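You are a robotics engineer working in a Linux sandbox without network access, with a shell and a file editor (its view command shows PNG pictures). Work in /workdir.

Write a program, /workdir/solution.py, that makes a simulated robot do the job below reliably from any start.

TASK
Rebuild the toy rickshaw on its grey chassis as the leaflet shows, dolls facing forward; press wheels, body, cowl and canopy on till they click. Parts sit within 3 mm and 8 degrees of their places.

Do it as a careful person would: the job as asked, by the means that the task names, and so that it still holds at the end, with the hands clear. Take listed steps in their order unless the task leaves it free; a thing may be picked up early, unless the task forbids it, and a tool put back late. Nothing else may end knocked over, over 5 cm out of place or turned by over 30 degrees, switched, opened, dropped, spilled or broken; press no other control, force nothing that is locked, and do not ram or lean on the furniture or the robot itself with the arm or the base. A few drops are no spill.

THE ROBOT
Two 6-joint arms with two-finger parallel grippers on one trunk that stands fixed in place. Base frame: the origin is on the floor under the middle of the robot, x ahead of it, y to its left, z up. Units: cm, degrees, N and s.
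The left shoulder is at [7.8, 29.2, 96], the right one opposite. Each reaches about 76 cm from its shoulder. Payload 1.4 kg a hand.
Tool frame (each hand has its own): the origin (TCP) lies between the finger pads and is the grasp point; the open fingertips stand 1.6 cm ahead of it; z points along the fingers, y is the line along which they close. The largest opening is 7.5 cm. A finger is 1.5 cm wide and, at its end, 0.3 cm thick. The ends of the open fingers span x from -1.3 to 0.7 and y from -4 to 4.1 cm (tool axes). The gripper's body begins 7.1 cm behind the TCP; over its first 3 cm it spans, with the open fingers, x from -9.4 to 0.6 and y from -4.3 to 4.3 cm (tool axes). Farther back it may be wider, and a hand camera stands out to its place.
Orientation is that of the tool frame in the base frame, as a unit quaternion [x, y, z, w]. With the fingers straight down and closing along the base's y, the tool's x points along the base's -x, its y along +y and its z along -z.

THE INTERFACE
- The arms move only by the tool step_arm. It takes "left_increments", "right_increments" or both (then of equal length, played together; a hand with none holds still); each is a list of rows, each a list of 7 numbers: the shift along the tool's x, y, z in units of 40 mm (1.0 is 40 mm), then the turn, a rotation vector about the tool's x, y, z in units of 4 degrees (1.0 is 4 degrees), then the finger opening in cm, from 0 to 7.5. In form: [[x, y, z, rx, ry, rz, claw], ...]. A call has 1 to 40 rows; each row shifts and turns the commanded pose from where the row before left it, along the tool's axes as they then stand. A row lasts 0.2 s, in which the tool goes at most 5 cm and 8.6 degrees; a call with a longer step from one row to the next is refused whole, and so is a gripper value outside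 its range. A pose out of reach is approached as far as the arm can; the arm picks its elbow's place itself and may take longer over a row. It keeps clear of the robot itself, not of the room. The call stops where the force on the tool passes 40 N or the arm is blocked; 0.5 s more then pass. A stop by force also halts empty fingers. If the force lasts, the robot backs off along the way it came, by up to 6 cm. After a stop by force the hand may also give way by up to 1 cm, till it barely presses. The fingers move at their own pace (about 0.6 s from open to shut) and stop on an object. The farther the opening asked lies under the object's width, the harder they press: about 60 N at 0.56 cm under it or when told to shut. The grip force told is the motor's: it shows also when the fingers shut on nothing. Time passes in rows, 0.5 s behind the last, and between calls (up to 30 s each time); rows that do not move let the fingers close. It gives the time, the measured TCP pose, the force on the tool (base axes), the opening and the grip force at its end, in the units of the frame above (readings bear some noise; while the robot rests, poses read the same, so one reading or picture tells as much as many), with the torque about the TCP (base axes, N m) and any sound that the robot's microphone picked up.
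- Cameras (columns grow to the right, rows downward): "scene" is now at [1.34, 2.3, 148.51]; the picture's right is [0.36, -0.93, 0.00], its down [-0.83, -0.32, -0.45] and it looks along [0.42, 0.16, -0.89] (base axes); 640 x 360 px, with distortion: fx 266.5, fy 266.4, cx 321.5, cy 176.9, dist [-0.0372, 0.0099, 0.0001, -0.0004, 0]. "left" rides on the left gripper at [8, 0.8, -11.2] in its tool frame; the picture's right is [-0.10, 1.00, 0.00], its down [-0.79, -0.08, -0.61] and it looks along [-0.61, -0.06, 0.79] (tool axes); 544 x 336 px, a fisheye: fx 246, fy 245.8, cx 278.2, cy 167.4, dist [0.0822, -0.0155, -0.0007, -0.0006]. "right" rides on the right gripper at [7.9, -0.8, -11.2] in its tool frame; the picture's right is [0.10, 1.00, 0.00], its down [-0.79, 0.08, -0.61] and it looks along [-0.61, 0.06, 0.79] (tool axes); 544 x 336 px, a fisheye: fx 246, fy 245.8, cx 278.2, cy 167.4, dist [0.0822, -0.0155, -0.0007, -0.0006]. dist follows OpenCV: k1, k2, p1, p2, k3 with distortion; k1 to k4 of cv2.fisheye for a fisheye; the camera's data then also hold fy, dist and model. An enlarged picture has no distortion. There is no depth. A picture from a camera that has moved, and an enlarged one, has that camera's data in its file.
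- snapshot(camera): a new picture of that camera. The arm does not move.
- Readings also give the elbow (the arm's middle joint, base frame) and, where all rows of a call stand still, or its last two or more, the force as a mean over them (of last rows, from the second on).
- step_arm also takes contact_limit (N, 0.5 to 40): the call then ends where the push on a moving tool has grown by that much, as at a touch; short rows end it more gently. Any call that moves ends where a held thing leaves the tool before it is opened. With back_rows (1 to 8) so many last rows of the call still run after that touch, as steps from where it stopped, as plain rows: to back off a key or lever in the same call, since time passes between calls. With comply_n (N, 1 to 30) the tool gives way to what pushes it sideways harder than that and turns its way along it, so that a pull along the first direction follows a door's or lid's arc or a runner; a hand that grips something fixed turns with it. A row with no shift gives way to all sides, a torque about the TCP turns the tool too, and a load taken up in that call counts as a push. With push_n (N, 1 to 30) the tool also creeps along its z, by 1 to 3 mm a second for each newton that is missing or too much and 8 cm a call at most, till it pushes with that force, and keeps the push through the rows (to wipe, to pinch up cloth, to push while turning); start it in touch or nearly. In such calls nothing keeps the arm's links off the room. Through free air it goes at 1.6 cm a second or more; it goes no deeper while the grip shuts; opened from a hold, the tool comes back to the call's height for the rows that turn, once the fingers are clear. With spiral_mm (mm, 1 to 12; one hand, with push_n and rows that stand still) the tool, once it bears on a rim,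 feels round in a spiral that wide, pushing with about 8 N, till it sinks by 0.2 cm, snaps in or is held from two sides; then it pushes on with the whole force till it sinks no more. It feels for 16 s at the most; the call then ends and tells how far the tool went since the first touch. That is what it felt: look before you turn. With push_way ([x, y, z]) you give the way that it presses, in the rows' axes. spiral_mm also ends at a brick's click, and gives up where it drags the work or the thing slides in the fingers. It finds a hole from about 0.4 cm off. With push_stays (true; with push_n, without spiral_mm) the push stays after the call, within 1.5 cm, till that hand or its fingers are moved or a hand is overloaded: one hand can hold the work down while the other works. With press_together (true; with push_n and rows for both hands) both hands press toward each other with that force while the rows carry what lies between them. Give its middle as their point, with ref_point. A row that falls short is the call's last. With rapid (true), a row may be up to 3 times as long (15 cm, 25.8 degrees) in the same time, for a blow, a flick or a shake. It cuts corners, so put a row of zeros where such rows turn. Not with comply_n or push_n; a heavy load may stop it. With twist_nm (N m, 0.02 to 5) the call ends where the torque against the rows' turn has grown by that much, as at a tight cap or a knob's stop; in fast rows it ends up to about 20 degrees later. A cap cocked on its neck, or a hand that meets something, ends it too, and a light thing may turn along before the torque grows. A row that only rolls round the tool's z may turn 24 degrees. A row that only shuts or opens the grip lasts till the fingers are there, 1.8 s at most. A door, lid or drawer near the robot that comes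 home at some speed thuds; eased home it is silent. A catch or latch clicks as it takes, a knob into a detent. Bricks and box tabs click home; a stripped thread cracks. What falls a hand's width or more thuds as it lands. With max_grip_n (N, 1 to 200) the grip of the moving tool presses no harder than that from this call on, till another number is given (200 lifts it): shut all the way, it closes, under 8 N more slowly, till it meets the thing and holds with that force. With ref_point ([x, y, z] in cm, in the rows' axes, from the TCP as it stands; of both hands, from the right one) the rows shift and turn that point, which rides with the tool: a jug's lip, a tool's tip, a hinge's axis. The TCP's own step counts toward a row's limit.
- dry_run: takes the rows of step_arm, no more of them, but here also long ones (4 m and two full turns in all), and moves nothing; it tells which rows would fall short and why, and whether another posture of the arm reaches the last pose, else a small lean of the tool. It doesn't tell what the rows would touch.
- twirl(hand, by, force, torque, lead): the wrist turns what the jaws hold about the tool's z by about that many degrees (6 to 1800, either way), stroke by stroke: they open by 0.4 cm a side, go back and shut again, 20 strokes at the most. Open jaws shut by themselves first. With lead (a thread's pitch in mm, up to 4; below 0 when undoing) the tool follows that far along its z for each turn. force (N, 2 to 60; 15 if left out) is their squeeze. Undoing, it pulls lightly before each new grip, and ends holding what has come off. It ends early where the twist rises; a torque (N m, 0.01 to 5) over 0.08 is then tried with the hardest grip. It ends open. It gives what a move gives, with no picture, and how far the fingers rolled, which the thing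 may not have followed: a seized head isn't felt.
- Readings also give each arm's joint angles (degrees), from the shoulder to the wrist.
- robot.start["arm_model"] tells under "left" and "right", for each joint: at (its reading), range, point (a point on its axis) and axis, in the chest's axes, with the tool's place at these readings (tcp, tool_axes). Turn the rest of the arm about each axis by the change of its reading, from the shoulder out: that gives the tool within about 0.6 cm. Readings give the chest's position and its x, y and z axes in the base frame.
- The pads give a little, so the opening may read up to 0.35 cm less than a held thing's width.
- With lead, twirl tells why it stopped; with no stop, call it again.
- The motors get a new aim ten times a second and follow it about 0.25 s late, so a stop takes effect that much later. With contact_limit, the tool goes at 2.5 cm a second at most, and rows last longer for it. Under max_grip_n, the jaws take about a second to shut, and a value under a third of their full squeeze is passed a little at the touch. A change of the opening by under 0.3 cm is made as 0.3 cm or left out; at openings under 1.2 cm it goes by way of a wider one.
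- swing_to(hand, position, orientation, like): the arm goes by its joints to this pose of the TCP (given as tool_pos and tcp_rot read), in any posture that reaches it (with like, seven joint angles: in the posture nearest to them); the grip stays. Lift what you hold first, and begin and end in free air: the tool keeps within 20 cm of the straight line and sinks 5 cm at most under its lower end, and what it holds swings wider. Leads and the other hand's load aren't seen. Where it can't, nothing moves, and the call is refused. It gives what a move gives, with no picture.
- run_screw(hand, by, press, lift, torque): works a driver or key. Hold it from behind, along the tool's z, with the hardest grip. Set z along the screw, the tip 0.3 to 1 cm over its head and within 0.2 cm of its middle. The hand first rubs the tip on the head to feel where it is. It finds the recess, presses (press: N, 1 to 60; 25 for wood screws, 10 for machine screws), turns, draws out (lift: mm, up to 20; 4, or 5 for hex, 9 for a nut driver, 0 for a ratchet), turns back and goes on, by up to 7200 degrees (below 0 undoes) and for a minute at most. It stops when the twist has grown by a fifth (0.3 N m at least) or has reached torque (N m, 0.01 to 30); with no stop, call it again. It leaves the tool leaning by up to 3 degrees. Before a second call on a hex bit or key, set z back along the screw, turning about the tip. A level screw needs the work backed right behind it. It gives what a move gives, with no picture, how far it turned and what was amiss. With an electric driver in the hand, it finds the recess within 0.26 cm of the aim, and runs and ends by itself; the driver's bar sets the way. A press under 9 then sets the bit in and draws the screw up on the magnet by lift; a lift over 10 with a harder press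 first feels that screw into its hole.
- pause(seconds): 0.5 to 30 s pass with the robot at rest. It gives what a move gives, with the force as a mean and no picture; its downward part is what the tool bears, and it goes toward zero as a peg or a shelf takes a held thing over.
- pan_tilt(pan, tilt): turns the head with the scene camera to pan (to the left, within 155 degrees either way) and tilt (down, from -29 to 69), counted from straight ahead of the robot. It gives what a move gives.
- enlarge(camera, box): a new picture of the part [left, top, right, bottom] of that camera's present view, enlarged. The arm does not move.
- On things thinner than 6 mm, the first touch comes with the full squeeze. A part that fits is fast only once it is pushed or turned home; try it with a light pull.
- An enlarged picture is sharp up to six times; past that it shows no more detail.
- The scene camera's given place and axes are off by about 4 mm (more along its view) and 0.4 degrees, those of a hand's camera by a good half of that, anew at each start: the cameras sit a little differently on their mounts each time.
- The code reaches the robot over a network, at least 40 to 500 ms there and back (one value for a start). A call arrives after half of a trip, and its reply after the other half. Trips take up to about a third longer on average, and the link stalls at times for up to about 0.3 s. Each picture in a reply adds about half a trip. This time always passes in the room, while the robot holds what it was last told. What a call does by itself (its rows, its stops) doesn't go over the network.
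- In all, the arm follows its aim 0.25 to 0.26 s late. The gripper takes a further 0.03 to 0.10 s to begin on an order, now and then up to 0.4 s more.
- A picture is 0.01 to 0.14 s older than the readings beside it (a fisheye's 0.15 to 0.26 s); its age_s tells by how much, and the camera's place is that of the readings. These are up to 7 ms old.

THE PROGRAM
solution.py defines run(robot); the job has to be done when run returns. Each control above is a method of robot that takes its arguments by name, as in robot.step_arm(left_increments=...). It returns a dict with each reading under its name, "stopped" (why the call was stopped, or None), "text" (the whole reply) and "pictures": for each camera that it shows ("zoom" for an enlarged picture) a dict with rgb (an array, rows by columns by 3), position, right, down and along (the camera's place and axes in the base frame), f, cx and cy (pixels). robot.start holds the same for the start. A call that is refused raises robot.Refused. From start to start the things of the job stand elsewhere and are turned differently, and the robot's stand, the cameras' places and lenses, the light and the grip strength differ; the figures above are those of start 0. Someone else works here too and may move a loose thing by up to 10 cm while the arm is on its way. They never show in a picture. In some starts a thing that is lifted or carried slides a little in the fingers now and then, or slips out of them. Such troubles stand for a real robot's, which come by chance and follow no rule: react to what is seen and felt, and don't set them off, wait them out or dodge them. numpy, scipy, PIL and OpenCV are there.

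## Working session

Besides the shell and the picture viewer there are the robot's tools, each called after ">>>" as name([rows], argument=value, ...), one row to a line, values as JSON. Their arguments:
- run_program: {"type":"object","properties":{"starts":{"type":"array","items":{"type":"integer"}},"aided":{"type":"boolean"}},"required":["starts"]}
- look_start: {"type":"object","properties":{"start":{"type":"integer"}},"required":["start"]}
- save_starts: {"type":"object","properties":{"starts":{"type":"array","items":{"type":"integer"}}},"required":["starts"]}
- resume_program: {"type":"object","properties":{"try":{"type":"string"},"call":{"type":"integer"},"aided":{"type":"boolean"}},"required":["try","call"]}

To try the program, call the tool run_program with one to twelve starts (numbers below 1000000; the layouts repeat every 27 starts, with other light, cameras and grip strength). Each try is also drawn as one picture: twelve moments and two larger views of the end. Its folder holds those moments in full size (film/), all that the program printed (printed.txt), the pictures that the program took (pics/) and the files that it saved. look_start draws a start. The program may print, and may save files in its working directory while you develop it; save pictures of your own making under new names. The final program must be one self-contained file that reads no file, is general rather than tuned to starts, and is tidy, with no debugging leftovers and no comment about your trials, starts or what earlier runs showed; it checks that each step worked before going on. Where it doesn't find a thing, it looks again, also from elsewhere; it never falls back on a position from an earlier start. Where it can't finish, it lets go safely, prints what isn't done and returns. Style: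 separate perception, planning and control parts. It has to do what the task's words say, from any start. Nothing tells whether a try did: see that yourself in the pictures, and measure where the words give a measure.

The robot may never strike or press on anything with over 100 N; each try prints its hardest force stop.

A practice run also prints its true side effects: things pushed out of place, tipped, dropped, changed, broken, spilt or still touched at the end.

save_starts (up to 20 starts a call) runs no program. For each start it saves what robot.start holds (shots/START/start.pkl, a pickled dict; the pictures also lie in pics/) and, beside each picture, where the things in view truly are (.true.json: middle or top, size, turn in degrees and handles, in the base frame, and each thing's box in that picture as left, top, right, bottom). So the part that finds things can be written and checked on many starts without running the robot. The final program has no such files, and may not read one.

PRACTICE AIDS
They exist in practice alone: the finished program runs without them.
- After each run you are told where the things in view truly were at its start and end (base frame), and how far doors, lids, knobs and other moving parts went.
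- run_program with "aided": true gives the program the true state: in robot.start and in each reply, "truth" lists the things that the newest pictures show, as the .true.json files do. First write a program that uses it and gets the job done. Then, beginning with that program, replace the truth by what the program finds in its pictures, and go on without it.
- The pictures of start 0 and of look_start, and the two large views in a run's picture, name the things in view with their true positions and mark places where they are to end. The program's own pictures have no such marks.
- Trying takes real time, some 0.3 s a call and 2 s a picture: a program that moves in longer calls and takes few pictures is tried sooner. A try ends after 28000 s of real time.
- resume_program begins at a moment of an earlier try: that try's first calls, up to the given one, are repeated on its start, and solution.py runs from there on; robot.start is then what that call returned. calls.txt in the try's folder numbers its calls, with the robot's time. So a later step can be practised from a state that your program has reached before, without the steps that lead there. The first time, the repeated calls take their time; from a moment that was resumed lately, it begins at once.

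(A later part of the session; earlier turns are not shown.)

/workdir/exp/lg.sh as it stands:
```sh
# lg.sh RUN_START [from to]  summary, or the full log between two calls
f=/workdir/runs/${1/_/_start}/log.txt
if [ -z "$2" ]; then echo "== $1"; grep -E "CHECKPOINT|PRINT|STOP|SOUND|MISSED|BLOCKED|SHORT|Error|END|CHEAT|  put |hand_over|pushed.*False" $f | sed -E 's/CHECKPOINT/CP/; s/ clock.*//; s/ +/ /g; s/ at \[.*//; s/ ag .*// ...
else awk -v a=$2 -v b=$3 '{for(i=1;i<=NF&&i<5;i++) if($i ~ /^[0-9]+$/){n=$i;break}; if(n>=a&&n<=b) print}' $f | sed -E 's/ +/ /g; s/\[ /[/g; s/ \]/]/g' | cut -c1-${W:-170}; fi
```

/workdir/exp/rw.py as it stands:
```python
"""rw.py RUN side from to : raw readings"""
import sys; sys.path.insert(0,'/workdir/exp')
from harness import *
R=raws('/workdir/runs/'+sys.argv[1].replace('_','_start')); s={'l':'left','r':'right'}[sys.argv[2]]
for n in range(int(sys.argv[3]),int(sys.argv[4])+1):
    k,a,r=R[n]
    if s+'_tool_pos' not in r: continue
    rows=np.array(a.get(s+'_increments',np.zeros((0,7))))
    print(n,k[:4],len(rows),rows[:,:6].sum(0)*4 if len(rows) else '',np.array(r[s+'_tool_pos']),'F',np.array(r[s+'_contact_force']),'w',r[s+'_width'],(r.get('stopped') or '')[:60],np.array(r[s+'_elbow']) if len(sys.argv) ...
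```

```bash
cd /workdir; bash exp/lg.sh 026_13 470 560 | grep -v PAUSE | cut -c1-120; python exp/rw.py 026_13 l 515 535; grep -A0 SHORT runs/026_start11/log.txt | head -1;  python exp/rw.py 026_11 r 182 182 e; bash exp/lg.sh 026_11 661 749 | grep -v "PAUSE\|chassis" | cut -c1-120
```

```text
 grip 471 left 0 -> 5.4 53.6 [-0.1 -0.1 0.1]
 see 479 l body ag 0.96 ext 43 sur 0.6 [0.02 0.01 -0.04 -0.06 -0.07 -0.05]
 view 482 right True [40.16 -23.16 83.12]
 see 489 r chassis ag 0.73 0.73 0.74 ext 57 sur 1.9 [0.3 -0.07 -0.22 -0.03 0.99 -0.27]
 see 491 l chassis ag 0.93 ext 11 sur 3.2 [-0.04 0.95 -0.38 0.72 0.36 0.3]
 see 491 l body ag 0.90 ext 40 sur 0.9 [-0.02 0. -0. 0.07 -0.75 0.03]
 see 498 r chassis ag 0.70 0.70 0.71 ext 50 sur 0.7 [0.02 -0.02 -0. -0.01 0.03 -0.06]
 see 498 r body ag 0.95 ext 45 sur 1.3 [0.03 -0.04 -0.12 0.41 -0.29 -0.07]
 see 500 l chassis ag 0.90 ext 10 sur 1.3 [-0.06 0.07 0.02 0.02 0.03 0.]
 see 500 l body ag 0.92 ext 40 sur 0.2 [-0. -0. -0. -0. 0. 0.]
 see 507 r chassis ag 0.69 0.69 0.69 ext 45 sur 0.3 [-0. -0.01 -0. 0.01 0.01 -0.02]
 see 507 r body ag 0.93 ext 43 sur 1.8 [0.05 0.02 -0.04 0. -0.11 -0.05]
 see 515 l chassis ag 0.91 ext 10 sur 0.6 [-0. -0.04 0.01 -0.05 0. -0.03]
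 see 515 l body ag 0.88 ext 39 sur 0.3 [-0. -0. -0. 0. 0.01 0.01]
 see 522 r chassis ag 0.69 0.69 0.67 ext 43 sur 0.5 [0. -0.01 0. 0.02 0. -0.03]
 see 522 r body ag 0.95 ext 43 sur 1.4 [0.05 0. -0. -0.04 -0.04 -0.04]
 see 524 l chassis ag 0.91 ext 10 sur 0.5 [0.02 -0. -0. 0. -0.01 -0.01]
 see 524 l body ag 0.91 ext 40 sur 0.4 [-0. -0. -0. 0. 0.01 0.01]
 see 531 r chassis ag 0.70 0.70 0.68 ext 42 sur 0.2 [0. -0. 0.01 -0. -0.01 0.01]
 see 531 r body ag 0.91 ext 43 sur 0.7 [0.01 -0.02 0.01 -0.01 -0.03 -0.03]
 BLOCKED 534 left [-0. -0.03 -0.22 -0. 0.38 -0.11] [0.9 -0.5 5.8]
 see 536 l chassis ag 0.86 ext 11 sur 0.7 [0.05 0.04 0. 0.03 -0.02 -0.09]
 see 536 l body ag 0.90 ext 40 sur 0.2 [-0.01 -0. -0.01 -0.01 0.09 0.06]
 see 543 r chassis ag 0.72 0.72 0.72 ext 49 sur 0.6 [-0.03 -0.02 -0. 0.03 0.03 0.09]
 see 543 r body ag 0.93 ext 43 sur 1.2 [0.04 0.01 -0.02 0.04 -0.12 -0.05]
 see 544 l chassis ag 0.89 ext 11 sur 0.6 [0.01 0. 0. 0.01 -0.01 -0.01]
 see 544 l body ag 0.90 ext 40 sur 0.4 [-0. -0. -0. -0.01 0.02 0.02]
 see 545 r chassis ag 0.70 0.71 0.71 ext 48 sur 0.7 [-0.01 -0. 0.01 0.02 -0.02 -0.]
 see 545 r body ag 0.87 ext 43 sur 1.5 [-0.02 -0.01 0.01 0.01 0.01 -0.06]
 see 549 l chassis ag 0.90 ext 10 sur 0.5 [-0.01 -0.03 0. -0.03 0.02 -0.02]
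 see 549 l body ag 0.90 ext 40 sur 0.2 [-0. -0. -0. -0. 0.01 0.02]
 see 556 r chassis ag 0.67 0.70 0.70 ext 42 sur 0.2 [0. 0. 0. -0.02 -0.01 0.]
 see 556 r body ag 0.90 ext 43 sur 0.7 [0.02 -0. 0.02 -0.03 -0.04 -0.]
 STOP 557 stopped in row 3 (left hand): the force on the tool changed by as much as was asked; the commanded pose now li
 BLOCKED 558 left [-0.08 -0.03 -0.28 -0.14 -0.52 -0.33] [0.8 -0.9 3.5]
 see 560 l chassis ag 0.85 ext 11 sur 0.2 [0.01 -0. 0.01 0. -0. -0.1]
 see 560 l body ag 0.90 ext 40 sur 0.3 [-0.01 -0. -0.01 -0.03 0.14 0.07]
517 paus 0  [40.53  2.26 81.56] F [-0.6 -1.  -1.2] w 5.4  
519 paus 0  [40.53  2.26 81.56] F [ 0.6  0.6 -0.7] w 5.4  
521 paus 0  [40.54  2.26 81.57] F [-0.7 -0.5 -0.2] w 5.4  
523 step 3 [ 0.02 -0.17  0.23 -0.1   0.12  0.25] [40.4   2.16 81.44] F [ 1.5 -0.4  1. ] w 5.4  
526 paus 0  [40.4   2.16 81.44] F [ 1.1 -0.2  1.2] w 5.4  
528 paus 0  [40.39  2.16 81.44] F [1.  0.  0.9] w 5.4  
530 paus 0  [40.39  2.16 81.44] F [ 0.3 -0.6  1.6] w 5.4  
532 step 3 [-0.01 -0.    0.3  -0.15  0.27  0.13] [40.39  2.13 81.37] F [-1.   0.9  4.1] w 5.4  
533 step 3 [ 0.    0.02  0.23 -0.19  0.16  0.14] [40.4   2.09 81.32] F [-0.9  0.4  5.4] w 5.4  
534 step 1 [-0.03 -0.04 -0.18  0.02  0.38 -0.14] [40.41  2.12 81.35] F [ 0.9 -0.5  5.8] w 5.4  
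535 step 4 [-0.06  0.18 -0.93 -0.04 -0.39 -0.09] [40.43  2.11 81.85] F [-0.5  0.4  0.3] w 5.4  
   SHORT 182 out of reach, approached as far as the arm can: row 12 (row 12: the arm would meet the other arm; short by 0.3 cm and 5.0 degrees)
182 step 27 [ -0.57  12.03   0.1    0.55   0.69 179.95] [31.65  4.57 81.23] F [-1.4 -1.2 -0.4] w 7.42  [ 19.5  -10.42 110.89]
 see 661 r bench ag 0.92 ext 4 sur 0.5 [-0.01 0. -0.02 0.09 -0.35 -0.07]
 see 661 r seat ag 1.00 ext 2 sur 0.3 [-0. -0.01 -0. 0.03 -0.03 -0.12]
 SEATED 661 bench seen [-0.01 -0.02 0. 0.11 0.34 -0.05] truth ([39.7, 4.9, 79.1], 159.0, 0) ([34.4, 6.9, 76.0], 159.0, 0
CHECKPOINT mount_the_handlebar call 661 clock 806.5 cpu 45
 take 661 handlebar right w 0.96 at [0. -0.39 0.57] z [0. -0.59 -0.81] x [0. 0.81 -0.59] 
 see 669 r handlebar ag 0.79 0.84 0.89 ext 7 sur 1.8 [0.39 0.3 -0.13 0.06 -0.05 0.18]
 see 677 r handlebar ag 0.81 0.90 0.91 ext 7 sur 1.0 [0.04 0.11 0.07 -0.07 0.13 0.09]
 grip 680 right 0 -> 0.86 52.3 [0.3 -0.5 -0.6]
 see 688 r handlebar ag 0.96 ext 5 sur 0.8 [0. 0.08 0.09 -0.41 0.15 0.13]
 view 691 left True [37.96 20.46 96.51]
 see 692 l seat ag 0.94 ext 13 sur 0.1 [0. -0. 0. 0.02 0.03 -0.06]
 see 692 l bench ag 0.96 ext 10 sur 0.6 [-0. 0. 0.01 0.21 -0.02 0.02]
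 see 700 r handlebar ag 0.93 ext 5 sur 0.3 [-0. 0.04 0.02 -0.15 -0.01 0.03]
 see 701 l handlebar ag 0.68 0.82 0.89 ext 5 sur 0.7 [0.02 -0.07 -0.04 -0.01 0.16 0.03]
 see 709 r handlebar ag 0.90 ext 5 sur 0.2 [-0. 0.01 0. 0.01 0.01 -0.02]
 see 710 l handlebar ag 0.73 0.85 0.92 ext 5 sur 0.4 [0.01 0. -0. -0.05 0.05 0.12]
 push 714 handlebar off [-0.03 -0.07 1.04 -0.01 0.06 0.2]
 715 [-0.05 -0.15 0.95 -0.39 0.14 0.13] F [0.25 1.4 1.88]
 716 [-0.03 -0.21 0.94 -0.91 0.23 0.25] F [0.87 1.21 2.97]
 717 [-0.05 -0.24 0.9 -0.91 0.23 0.29] F [0.62 3.06 4.25]
 718 [-0.06 -0.35 0.91 -1.2 0.25 0.26] F [0.33 3.07 5.75]
 719 [-0.09 -0.54 0.85 -1.69 0.35 0.36] F [1.35 5.3 8.71]
 720 [-0.11 -0.69 1.02 -1.85 0.11 0.28] F [-0.29 0.41 -1.9]
 pushed 720 False
 see 728 r handlebar ag 0.82 0.83 0.84 ext 5 sur 0.2 [-0. 0. 0.01 0. -0. 0.]
 see 729 l handlebar ag 0.73 0.87 0.92 ext 5 sur 0.2 [0. 0.01 0.01 0.03 0.02 0.]
 see 738 r handlebar ag 0.86 ext 5 sur 0.2 [-0. 0. 0. -0.01 0.02 -0.02]
 see 739 l handlebar ag 0.72 0.87 0.91 ext 5 sur 0.3 [0. -0.01 -0. 0. 0.02 -0.05]
 push 743 handlebar off [-0.02 -0.05 1.08 -0.12 -0. 0.13]
 744 [-0.02 -0.02 1.02 -0.23 0.03 0.04] F [-0.28 0.55 2.6]
 745 [-0.05 -0.18 0.95 -0.5 0.08 0.09] F [0.83 1.31 3.28]
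 746 [-0.07 -0.33 0.93 -0.92 0.09 0.07] F [-0.23 1.98 6.58]
 747 [-0.17 -0.47 0.89 -1.07 0.32 0.04] F [-0.33 2.6 8.68]
 748 [-0.21 -0.49 0.98 -1.37 0.42 -0.28] F [-0.5 0.78 0.8]
 pushed 748 False
```

```bash
cd /workdir; wc -l src/*.py exp/harness.py; cat src/geo.py src/kin.py
```

```text
   155 src/belief.py
    66 src/eyes.py
   117 src/geo.py
   219 src/job.py
    75 src/kin.py
   126 src/parts.py
   442 src/plan.py
   229 src/rig.py
     6 src/scout.py
   159 src/shapes.py
   340 src/steps.py
   287 src/vision.py
   126 exp/harness.py
  2347 total
import numpy as np
from scipy.spatial.transform import Rotation

SKEW = np.array([np.cross(np.eye(3), axis) for axis in np.eye(3)]).reshape(3, 9)
UP = np.array([0.0, 0.0, 1.0])


def norm(v):
    return np.linalg.norm(v, axis=-1)


def unit(v):
    v = np.asarray(v, float)
    return v / (norm(v)[..., None] + 1e-12)


def direction(axis):
    return np.eye(3)["xyz".index(axis)] if isinstance(axis, str) else unit(axis)


def skew(v):
    return (v @ SKEW).reshape(*np.shape(v), 3)


def rot(vector):
    """The rotation matrix of a rotation vector in radians. Like most helpers here, it also takes stacks."""
    vector = np.asarray(vector, float)
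    angle = norm(vector)[..., None, None] + 1e-12
    k = skew(vector) / angle
    return np.eye(3) + np.sin(angle) * k + (1 - np.cos(angle)) * k @ k


def rotvec(matrix):
    return Rotation.from_matrix(matrix[:3, :3]).as_rotvec()


def pose(position=(0, 0, 0), axes=np.eye(3)):
    t = np.zeros((*np.broadcast_shapes(np.shape(position)[:-1], np.shape(axes)[:-2]), 4, 4))
    t[..., :3, :3], t[..., :3, 3], t[..., 3, 3] = axes, position, 1
    return t


def shift(x=0.0, y=0.0, z=0.0):
    return pose((x, y, z))


def turn(axis, degrees):
    return pose(axes=rot(direction(axis) * np.radians(degrees)[..., None]))


def inv(t):
    return pose(-np.einsum("...ji,...j->...i", t[..., :3, :3], t[..., :3, 3]), t[..., :3, :3].swapaxes(-1, -2))


def apply(t, points):
    points = np.asarray(points, float)
    return points @ t[..., :3, :3].swapaxes(-1, -2) + (t[..., :3, 3] if points.ndim == 1 else t[..., None, :3, 3])


def angle_to(a, b):
    """The angle in degrees between two directions."""
    return np.degrees(np.arccos(np.clip(np.sum(unit(a) * unit(b), -1), -1, 1)))


def angle_between(a, b):
    """The angle in degrees between the orientations of two poses."""
    return np.degrees(np.arccos(np.clip((np.sum(a[..., :3, :3] * b[..., :3, :3], (-1, -2)) - 1) / 2, -1, 1)))


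def apart(a, b):
    """How far two poses of a tool are apart, in cm at its fingers' ends."""
    return norm((a - b)[..., :3, 3]) + angle_between(a, b) / 40


def blend(a, b, s):
    return pose(a[:3, 3] + s * (b[:3, 3] - a[:3, 3]), a[:3, :3] @ rot(s * rotvec(inv(a) @ b)))


def frame_along(z, y):
    """Axes with this z, and with y as near to the given direction as can be."""
    z = unit(z)
    x = unit(np.cross(y, z))
    return np.stack([x, np.cross(z, x), np.broadcast_to(z, x.shape)], -1)


def heading(v):
    return np.degrees(np.arctan2(v[..., 1], v[..., 0]))


def wrap(degrees, period=360.0):
    return (degrees + period / 2) % period - period / 2


def orthonormal(matrix):
    u, _, v = np.linalg.svd(matrix)
    return u @ v


def adjoint(t):
    matrix = np.zeros((6, 6))
    matrix[:3, :3] = matrix[3:, 3:] = t[:3, :3]
    matrix[:3, 3:] = skew(t[:3, 3]) @ t[:3, :3]
    return matrix


def twist_pose(twist):
    return pose(twist[:3], rot(twist[3:]))


def pose_twist(t):
    return np.r_[t[:3, 3], rotvec(t)]


def spread(cm, degrees, at=None):
    """The covariance of a pose with these standard deviations along and about its axes, or those of frame `at`."""
    covariance = np.diag(np.r_[np.broadcast_to(cm, 3), np.radians(np.broadcast_to(degrees, 3))] ** 2)
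    return covariance if at is None else adjoint(at) @ covariance @ adjoint(at).T
import numpy as np
from geo import *

JOINTS = [0, 1, 3, 4, 5, 6]
MOST_BEND = 133  # an elbow that is bent farther brings the hand against the arm


class Chain:
    """The kinematics of one arm, as its motors read it. Joint angles are in degrees; stacks are welcome."""

    def __init__(self, start, side):
        model = start["arm_model"][side]
        chest = pose(start["chest position"], orthonormal(np.array(start["chest axes"]).T))
        self.home = np.array(model["at"])[JOINTS]
        self.limits = np.array(model["range"])[JOINTS]
        self.limits[2, 1] = min(self.limits[2, 1], MOST_BEND)
        self.points = apply(chest, np.array(model["point"])[JOINTS])
        self.axes = unit(np.array(model["axis"])[JOINTS] @ chest[:3, :3].T)
        self.tool = chest @ pose(model["tcp"], orthonormal(np.array(model["tool_axes"]).T))
        self.base = self.points[0]
        wrist = self.points[5] + self.axes[5] * (self.axes[5] @ (self.points[4] - self.points[5]))
        self.wrist_in_tool = apply(inv(self.tool), wrist)
        self.outward = unit((wrist - self.base) * [1, 1, 0])
        self.sideways = np.cross(UP, self.outward)
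        plane = [(p - self.base) @ self.outward + 1j * p[2] for p in (*self.points[1:4], wrist)]
        self.shoulder, self.links = plane[0], np.diff(plane)
        self.signs = np.sign([self.axes[0][2], *(-self.axes[1:4] @ self.sideways)])

    def forward(self, q):
        """The tool's pose, and a point on each joint's axis and its direction."""
        turns = rot(self.axes * np.radians(q - self.home)[..., None])
        steps = pose(self.points - np.einsum("...kij,kj->...ki", turns, self.points), turns)
        for joint in range(1, 6):
            steps[..., joint, :, :] = steps[..., joint - 1, :, :] @ steps[..., joint, :, :]
        points, axes = (np.einsum("...kij,kj->...ki", steps[..., :3, :3], v) for v in (self.points, self.axes))
        return steps[..., 5, :, :] @ self.tool, points + steps[..., :3, 3], axes

    def pose(self, q):
        return self.forward(q)[0]

    def inverse(self, target):
        """The elbow-up joint angles of a pose, whatever the joints' ranges; out of reach, the arm is straight."""
        wrist = apply(target, self.wrist_in_tool) - self.base * [1, 1, 0]
        swing = np.radians(heading(wrist) - heading(self.outward))
        axes = rot(-swing[..., None] * UP) @ target[..., :3, :3]
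        last = np.exp(1j * np.arctan2(axes[..., 2, 2], axes[..., 2] @ self.outward))
        upper, fore, hand = np.abs(self.links)
        span = norm(wrist[..., :2]) + 1j * wrist[..., 2] - last * hand - self.shoulder
        length = np.clip(abs(span), abs(upper - fore) + 0.01, upper + fore - 0.01)
        span *= length / abs(span)
        elbow = span / length * upper * np.exp(1j * np.arccos((upper ** 2 + length ** 2 - fore ** 2) / (2 * upper * length)))
        pitches = np.angle(np.stack([elbow, span - elbow, last], -1) / self.links)
        turns = [swing, *np.moveaxis(np.diff(pitches, prepend=0), -1, 0)]
        turns = [angle * sign for angle, sign in zip(turns, self.signs)]
        axes = rot(self.sideways * pitches[..., 2:]) @ axes
        for joint, column in ((4, 2), (5, 0)):
            first, now = self.tool[:3, column], axes[..., column]
            turns.append(np.arctan2(now @ np.cross(self.axes[joint], first), now @ first))
            axes = rot(-self.axes[joint] * turns[-1][..., None]) @ axes
        middle = self.limits.mean(1)
        return middle + wrap(self.home + np.degrees(np.stack(turns, -1)) - middle)

    def leeway(self, q):
        """How many degrees the nearest joint is from its end. A nearly straight elbow counts as an end, and so does
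        a wrist that is nearly locked."""
        bend = np.degrees(np.angle(self.links[0] / self.links[1])) - self.signs[2] * (q[..., 2] - self.home[2])
        ends = np.minimum(q - self.limits[:, 0], self.limits[:, 1] - q) - [0, 0, 0, 0, 12, 0]
        return np.minimum(ends.min(-1), (bend * abs(bend) - 16 ** 2) / 75)

    def weight_torques(self, q):
        """Roughly what the arm's own weight puts on each joint, in N m."""
        t, points, axes = self.forward(q)
        places = [points[1], points[1:3].mean(0), points[2:4].mean(0), points[4], points[5], apply(t, (-4, 0, -10))]
        levers = np.triu(np.tile([0, 14, 10, 4.5, 4, 7.5], (6, 1)))[..., None] * (places - points[:, None])
        return np.sum(np.cross(UP, levers.sum(1)) * axes, 1) / 100
```

```bash
cd /workdir; cat src/shapes.py src/parts.py
```

```text
import functools
import numpy as np
from scipy.spatial import ConvexHull
from geo import *

COLOURS = dict(
    table=(195, 190, 180), floor=(195, 190, 180), paper=(200, 195, 180), grey=(110, 108, 108), black=(32, 32, 32), finger=(38, 38, 38), hole=(10, 10, 10),
    steel=(120, 120, 120), lead=(75, 73, 73), red=(150, 35, 32), brown=(88, 48, 28), orange=(205, 110, 25),
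    blue=(42, 65, 135), strap=(165, 155, 130), green=(40, 100, 40), pink=(160, 75, 95), skin=(160, 105, 60),
    hair=(38, 32, 28), yellow=(170, 130, 15), lamp=(150, 145, 125), wood=(140, 105, 60), hub=(105, 105, 105))


class Solid:
    """A convex piece of one colour: the hull of some points, swollen by a rounding radius."""

    def __init__(self, points, colour, radius=0.0, trust=1.0):
        self.points, self.colour, self.radius, self.trust = np.asarray(points, float), colour, radius, trust

    def moved(self, t):
        return Solid(apply(t, self.points), self.colour, self.radius, self.trust)


def box(x, y, z, colour, radius=0.0, trust=1.0):
    spans = [(-s, s) if np.isscalar(s) else sorted(s) for s in (x, y, z)]
    x, y, z = [(low + radius, high - radius) for low, high in spans]
    return Solid([(a, b, c) for a in x for b in y for c in z], colour, radius, trust)


def slab(outline, y, colour, radius=0.0, trust=1.0):
    """An outline in the x-z plane, drawn out along y."""
    return Solid([(a, b, c) for a, c in outline for b in ((-y, y) if np.isscalar(y) else y)], colour, radius, trust)


def lathe(profile, colour, at=(0, 0, 0), axis="z", sides=20, trust=1.0):
    """A profile of (radius, height) pairs, turned about an axis."""
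    angles = np.arange(sides) * 2 * np.pi / sides
    swell = 1 + (1 - np.cos(np.pi / sides)) * 0.6
    points = np.array([(r * swell * np.cos(a), r * swell * np.sin(a), h) for r, h in profile for a in angles])
    order = dict(x=[2, 0, 1], y=[1, 2, 0], z=[0, 1, 2])[axis]
    return Solid(points[:, order] + at, colour, trust=trust)


def mirrored(*solids):
    return [*solids, *(s.moved(np.diag([1.0, -1, 1, 1])) for s in solids)]


class Shape:
    """Solids made ready for sight tests (face planes) and for fitting (points along the edges).
    `alike` tells in how many ways it can be turned about z with no change to be seen (0: in any way);
    `pinches` are (middle, axis, width, cost) of the places where two fingers can hold it."""

    def __init__(self, solids, pinches=(), alike=1, round_=False, spacing=0.2):
        self.solids, self.pinches, self.alike, self.round = solids, pinches, alike, round_
        self.hulls = [ConvexHull(solid.points) for solid in solids]
        planes, starts, rows = [], [], []
        for index, (solid, hull) in enumerate(zip(solids, self.hulls)):
            faces = hull.equations
            if solid.radius > 0.05:
                bevels = (faces[:, None] + faces[hull.neighbors]).reshape(-1, 4)
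                faces = np.vstack([faces, bevels / norm(bevels[:, :3])[:, None]])
            faces = faces[np.unique(faces.round(4), axis=0, return_index=True)[1]]
            starts.append(sum(map(len, planes)))
            planes.append(faces - [0, 0, 0, solid.radius])
            if solid.trust > 0:
                rows += [(*row, index) for row in self._edge_points(hull, spacing)]
        self.planes, self.starts = np.vstack(planes).astype(np.float32), np.array(starts)
        rows = np.array(rows).reshape(-1, 14)
        self.point, self.tangent, self.face_a, self.face_b = (rows[:, i:i + 3] for i in (0, 3, 6, 9))
        self.length, self.owner = rows[:, 12], rows[:, 13].astype(int)
        self.radius = np.array([s.radius for s in solids])[self.owner]
        self.trust = np.array([s.trust for s in solids])[self.owner]
        self.sharp = (np.sum(self.face_a * self.face_b, 1) < 0.65) & (self.radius < 0.04)
        self.colours = np.array([COLOURS[s.colour] for s in solids], float)
        self.unseen = np.array([s.colour == "floor" for s in solids])
        for out, along in ((self.face_a, self.face_b), (self.face_b, self.face_a)):
            beyond = self._heights(self.point + 0.06 * out - 0.03 * along)
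            same = np.all(self.colours[:, None] == self.colours[self.owner], 2)
            self.sharp &= ~np.any((beyond < 0) & same, 0)
        corners = np.vstack([s.points + s.radius * way for s in solids for way in (*np.eye(3), *-np.eye(3))])
        self.corners = corners[ConvexHull(corners).vertices]
        self.low, self.high = corners.min(0), corners.max(0)
        self.middle, self.reach = (self.low + self.high) / 2, norm(self.high - self.low) / 2

    @staticmethod
    def _edge_points(hull, spacing):
        for face, neighbours in enumerate(hull.neighbors):
            for corner, other in enumerate(neighbours):
                a, b = hull.equations[face, :3], hull.equations[other, :3]
                if other < face or a @ b > 0.9999:
                    continue
                start, end = hull.points[np.delete(hull.simplices[face], corner)]
                length = norm(end - start)
                count = max(1, int(round(length / spacing)))
                for s in (np.arange(count) + 0.5) / count:
                    yield (*(start + s * (end - start)), *((end - start) / length), *a, *b, length / count)

    def joined(self, other, t):
        return Shape([*self.solids, *(solid.moved(t) for solid in other.solids)], self.pinches)

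    def cast(self, origin, rays):
        """Distance along each unit ray to the first solid that it meets (inf if none), and that solid."""
        depth, solid = np.full(len(rays), np.inf), np.zeros(len(rays), int)
        to_middle = self.middle - origin
        along = rays @ to_middle
        near = np.flatnonzero(to_middle @ to_middle - along ** 2 < self.reach ** 2)
        if len(near):
            height = (self.planes[:, :3] @ origin + self.planes[:, 3]).astype(np.float32)[:, None]
            slope = self.planes[:, :3] @ rays[near].T.astype(np.float32)
            slope[slope == 0] = 1e-9
            crossing = -height / slope
            enter = np.maximum.reduceat(np.where(slope < 0, crossing, 0), self.starts)
            leave = np.minimum.reduceat(np.where(slope > 0, crossing, np.inf), self.starts)
            enter[(enter >= leave) | (enter <= 0) | self.unseen[:, None]] = np.inf
            solid[near] = enter.argmin(0)
            depth[near] = enter.min(0)
        return depth, solid

    def _heights(self, points):
        return np.maximum.reduceat(self.planes[:, :3] @ points.T.astype(np.float32) + self.planes[:, 3:], self.starts)

    def gap(self, t, spheres, most=2.0):
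        """For each set of spheres (x, y, z, radius), at least how far it is from the shape at pose `t`."""
        points, radii = (spheres[..., :3] - t[:3, 3]) @ t[:3, :3], spheres[..., 3]
        gaps = norm(np.maximum(np.abs(points - self.middle) - (self.high - self.middle), 0)) - radii
        near = gaps < most
        if near.any():
            exact = self._heights(points[near]).min(0) - radii[near]
            gaps[near] = np.where(gaps[near] > -radii[near], np.maximum(gaps[near], exact), exact)
        return np.minimum(gaps.min(-1), most)

    def skin(self):
        """Some points of the surface, as spheres."""
        points = np.vstack([self.point[::1 + len(self.point) // 110], self.corners[::1 + len(self.corners) // 40]])
        return np.column_stack([points, np.zeros(len(points))])

    def balance(self):
        """The centre of its weight."""
        return np.average([s.points.mean(0) for s in self.solids], 0, [hull.volume for hull in self.hulls])

    def steadiness(self, down):
        """By how many degrees it can be tipped, lying with this direction down, before it falls."""
        points = (self.corners - self.balance) @ frame_along(down, (0.1, 1, 0.2))
        height = points[:, 2].max()
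        feet = points[points[:, 2] > height - 0.04, :2]
        return np.degrees(np.arctan2(-ConvexHull(feet, qhull_options="QJ").equations[:, 2].max(), height)) if len(feet) > 2 else 0.0

    def rests(self):
        """The poses in which it can lie over the origin on the plane z = 0, each with its steadiness."""
        downs = [-UP, UP, (1, 0, 0), (-1, 0, 0)] if self.round else [-UP, *ConvexHull(self.corners).equations[:, :3]]
        found = []
        for steadiness, down in sorted(((self.steadiness(down), down) for down in map(unit, downs)), key=lambda e: -e[0]):
            lying = self.round and down[2] == 0
            if (steadiness > 2.5 or lying) and all(angle_to(down, -t[2, :3]) > 12 for t, _ in found):
                t = pose(axes=frame_along(-down, (0, 1, 0) if abs(down[1]) < 0.8 else UP).T)
                found.append((shift(*-apply(t, self.middle)[:2], (self.corners @ down).max()) @ t, max(steadiness, 8 * lying)))
        return found
import functools
from shapes import *


def peg(x, y, low, top, colour):
    return lathe([(0.29, low), (0.29, top - 0.15), (0.18, top)], colour, (x, y, 0), sides=12)


def stub(x, inner, outer):
    return lathe([(0.25, inner), (0.25, outer - 0.12), (0.16, outer)], "steel", (x, 0, 0.7), "y", 12, 0.3)


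def bevelled(x, y, z, colour, bevel=0.15):
    """A key that narrows at its top."""
    return Solid([*box(x, y, (z[0], z[1] - bevel), colour).points,
                  *box((x[0] + bevel, x[1] - bevel), y - bevel, z, colour).points], colour)


def arch(x, z, inner, outer, y, colour):
    angles = np.radians(np.linspace(25, 155, 7))
    return [slab([(x + r * np.cos(a), z + r * np.sin(a)) for a in pair for r in (inner, outer)], y, colour)
            for pair in zip(angles, angles[1:])]


def dome(radius, low, colour, at, axis="z", rings=7, sides=20, trust=1.0):
    """The part of a ball that lies more than `low` beyond its middle."""
    angles = np.linspace(np.arcsin(low / radius), 1.53, rings)
    return lathe(zip(radius * np.cos(angles), radius * np.sin(angles)), colour, at, axis, sides, trust)


def doll(colour):
    head = (0, 0, 3.235)
    return Shape([lathe([(0.86, 0), (0.89, 0.3), (0.89, 1.8), (0.67, 2.3), (0.3, 2.55)], colour, sides=24),
                  dome(0.825, -0.8, "skin", head, rings=12), dome(0.85, 0.41, "hair", head, rings=5),
                  dome(0.845, -0.16, "hair", head, "x").moved(turn("z", 180)),
                  *mirrored(dome(0.107, -0.09, "hair", (0.72, 0.28, 3.3), "x", 4, 6, 0.5))], across(1.2, 1.78, 0), round_=True)


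def across(height, width, cost):
    """Pinches from all sides of something round."""
    return [((0, 0, height), (np.cos(a), np.sin(a), 0), width, cost) for a in np.radians(range(0, 180, 30))]


CHASSIS = Shape([
    box((0, 12.9), 2.5, (0, 1.2), "grey", 0.03), box((12.9, 15.5), 0.365, (0.02, 1.2), "black"),
    box((-0.28, 0), 2.38, (0.28, 0.81), "black"), bevelled((8.5, 9.27), 0.84, (1.2, 1.93), "grey"),
    *mirrored(stub(2.82, 2.5, 3.3), stub(14.73, 0.365, 1.19), peg(3.52, 1.3, 1.2, 2, "grey"), peg(12.01, 1.3, 1.2, 2, "grey"))],
    [((x, 0, 0.6), "y", 5.0, abs(x - 7.5) / 4) for x in (1.0, 4.8, 6.0, 7.2, 8.6, 10.2, 11.6)])
WHEEL = Shape([lathe([(1.55, 0), (1.7, 0.22), (1.7, 0.87), (1.55, 1.02)], "black", sides=32),
               lathe([(1.1, 0.9), (1.1, 1.025)], "hub", sides=24, trust=0.5),
               lathe([(0.3, -0.005), (0.3, 0.1)], "hole", sides=12, trust=0.7)],
              across(0.55, 3.4, 0), alike=0, round_=True)
BODY = Shape([
    box(3.5, 2.5, (0, 0.9), "black"), box((-3.5, -3.14), 2.5, (0.9, 3.2), "black"),
    box((3.15, 3.5), 2.5, (0.9, 2.4), "black"), box((-3.76, -3.5), 2.76, (2.45, 2.7), "black"),
    box((-0.09, 0.21), 0.8, (0.9, 1.5), "black"), box((-3.53, -3.5), 1.02, (1.04, 1.79), "yellow"),
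    *mirrored(slab([(-3.5, 0.9), (-3.5, 3.2), (0.81, 3.2), (1.41, 2.0), (1.41, 0.9)], (2.14, 2.5), "black"),
              slab([(1.41, 0.9), (1.41, 1.37), (3.15, 2.4), (3.5, 2.4), (3.5, 0.9)], (2.14, 2.5), "black"),
              box((-3.5, 0.6), (2.5, 2.76), (2.45, 2.7), "black"), *arch(-0.7, -0.485, 2.02, 2.24, (2.5, 3.71), "black"),
              box((-3.56, -3.5), (1.4, 2.25), (1.15, 2.0), "red"))],
    [((-0.3, 0, 2.57), "y", 5.52, 0), ((2.7, 0, 0.9), "y", 5.0, 2), ((3.325, 0, 1.8), "x", 0.35, 3),
     ((-3.2, 1.9, 1.6), "z", 3.2, 4), ((-3.2, -1.9, 1.6), "z", 3.2, 4)])
COWL = Shape([
    box((-1.5, 0.9), 2.5, (0, 2.68), "black"), lathe([(0.29, 2.66), (0.29, 2.685)], "hole", (-0.9, 0, 0), sides=12),
    *mirrored(lathe([(0.425, 0.9), (0.34, 1.03), (0.13, 1.09)], "lamp", (0, 2.01, 1.975), "x", 12)),
    slab([(0.9, 1.48), (0.9, 1.77), (2.53, 1.87), (3.72, 1.57), (4.19, 1.18)], 1.59, "orange")],
    [((-0.2, 0, 1.6), "y", 5.0, 0), ((-0.3, 0, 2.3), "x", 2.4, 2), *(((-0.3, y, 1.34), "z", 2.68, 2) for y in (-1.7, 0, 1.7))])
SEAT = Shape([box(1.2, 1.49, (0, 1.99), "brown", 0.08), box((-1.49, -1.11), 1.49, (0.92, 3.2), "brown", 0.12),
              peg(0, 0, 1.99, 2.79, "brown")],
             [((-0.1, 0, 1.4), "y", 2.98, 0), ((-0.15, 0, 1.5), "x", 2.69, 1), ((-1.3, 0, 2.7), "x", 0.38, 3)])
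BENCH = Shape([box((-1.83, 1.06), 2.05, (0, 1.3), "red", 0.16), box((-1.83, -1.12), 2.05, (1.27, 4.03), "red", 0.22),
               peg(0, 0, 1.3, 2.09, "red")],
              [((-1.475, 0, 3.2), "y", 4.1, 0), ((-0.4, 0, 0.65), "y", 4.1, 0.5), ((-1.475, 0, 3.2), "x", 0.71, 0.5),
               ((0, 1.3, 0.65), "z", 1.3, 2), ((0, -1.3, 0.65), "z", 1.3, 2)])
HANDLEBAR = Shape([lathe([(0.15, -0.9), (0.235, -0.77), (0.235, 0)], "steel", sides=12, trust=0.5),
                   lathe([(0.48, 0), (0.48, 1.19)], "lead"), lathe([(0.315, -1.7), (0.315, 1.7)], "lead", (0, 0, 1.47), "y", 12)],
                  [*(((x, 0, 1.47), "y", 3.4, 0.5 + 5 * abs(x)) for x in (-0.15, 0, 0.15)), ((0, 0, 1.5), "x", 0.62, 1.5),
                   ((0, 0, 0.65), "x", 0.96, 0), ((0, 0, 0.55), "y", 0.96, 1.5), ((0, 0, 0.44), "z", 2.68, 3),
                   *(((0, y, 1.47), "z", 0.62, abs(y)) for y in (-1.5, -1.15, 1.15, 1.5))], alike=2)
DRIVER, PASSENGER = doll("green"), doll("pink")
QUARTER = np.radians(np.linspace(0, 90, 6))


def roof_rib(x, low, top):
    return [(x, side * y, z) for side in (-1, 1)
            for y, z in [(2.85, low), *zip(1.98 + 0.87 * np.cos(QUARTER), top - 0.69 + 0.69 * np.sin(QUARTER))]]


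def screen_frame(low, top, y):
    return slab([(6.6 - 0.107 * z - back, z) for z in (low, top) for back in (0, 0.54)], y, "orange")


CANOPY = Shape([
    Solid([*(p for a in QUARTER for p in roof_rib(-5.13 - 1.47 * np.cos(a), 4, 4.54 + 1.07 * np.sin(a))),
           *roof_rib(-2.55, 4, 5.61)], "orange"),
    Solid([*roof_rib(-2.55, 4.8, 5.61), *roof_rib(4.9, 4.8, 5.61), *roof_rib(6.17, 4.69, 5.42)], "orange"),
    box((-6.6, -6.35), 2.6, (0, 4), "orange"), box((-6.62, -6.6), 1.4, (2.17, 3.57), "lead"),
    screen_frame(0, 0.67, 2.13), screen_frame(4.52, 5, 2.13), bevelled((-2.65, -0.85), 0.4, (5.61, 6.4), "orange"),
    *mirrored(box((-6.6, -2.55), (2.6, 2.85), (0, 4), "orange"), screen_frame(0, 5, (2.13, 2.5)))],
    [((-1.0, 0, 4.85), "y", 5.65, 0.5), ((-3.2, 0, 4.0), "y", 5.65, 0), ((2.5, 0, 4.85), "y", 5.65, 2),
     ((-4.3, 1.7, 2.8), "z", 5.61, 3), ((-4.3, -1.7, 2.8), "z", 5.61, 3)])
SUITCASE = Shape([box(1.9, 1.3, (0, 1.59), "blue", 0.1), box((1.24, 1.58), 1.315, (0.06, 1.62), "strap"),
                  box((-1.58, -1.24), 1.315, (0.06, 1.62), "strap")],
                 [((0, 0, 0.85), "y", 2.6, 0), ((0, 0, 0.85), "x", 3.8, 0.3), ((0, 0, 0.795), "z", 1.59, 1)], alike=2)
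BLOCK = Shape([box(0.9, 0.9, (0, 1.2), "wood")], alike=4)
LEAFLET = Shape([slab([(-9.65, 0), (9.65, 0), (0, 26.5)], 21, "paper")], spacing=1.0)
TRAY_FLOOR = 0.4
TRAY = Shape([box(15.4, 10.9, (0, TRAY_FLOOR), "floor", trust=0), *mirrored(box(15.5, (10.6, 11), (0, 1.5), "table")),
              box((15.1, 15.5), 11, (0, 1.5), "table"), box((-15.5, -15.1), 11, (0, 1.5), "table")], alike=2, spacing=1.0)

BASE_PLATE = Shape([box((-20, 18), 38, (78, 86.5), "black", trust=0)])
MAST = Shape([box((-12, 0), 4, (86, 150), "black", trust=0)])

FINGER_SECTIONS = [  # z; then x and the inner and outer y of the front edge; then those of the back edge
    (1.52, 0.5, 0, 0.05, -0.25, 0.05, 0.1), (1.3, 0.65, 0, 0.25, -0.54, 0, 0.27), (0, 0.68, 0, 0.44, -1.7, 0, 0.49),
    (-1.5, 0.66, 0, 0.73, -3.06, 0.08, 0.76), (-3, 0.67, 0.16, 1.34, -4.39, 0.17, 1.41),
    (-4.5, 0.66, 0.21, 1.97, -6.18, 0.32, 1.66), (-6.2, 0.66, 0.43, 2.58, -9.14, 0.3, 1.5)]


@functools.lru_cache(maxsize=64)
def gripper(width):
    """The hand at an opening, in the tool frame."""
    rings = [[(xf, width / 2 + a, z), (xf, width / 2 + b, z), (xb, width / 2 + c, z), (xb, width / 2 + d, z)]
             for z, xf, a, b, xb, c, d in FINGER_SECTIONS]
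    pieces = [Solid(a + b, "finger", trust=float(a[0][2] > -2)) for a, b in zip(rings, rings[1:])]
    return Shape([*mirrored(*pieces), box((-9.4, 0.7), 5.5, (-10, -6.2), "finger", trust=0)], spacing=0.3)
```

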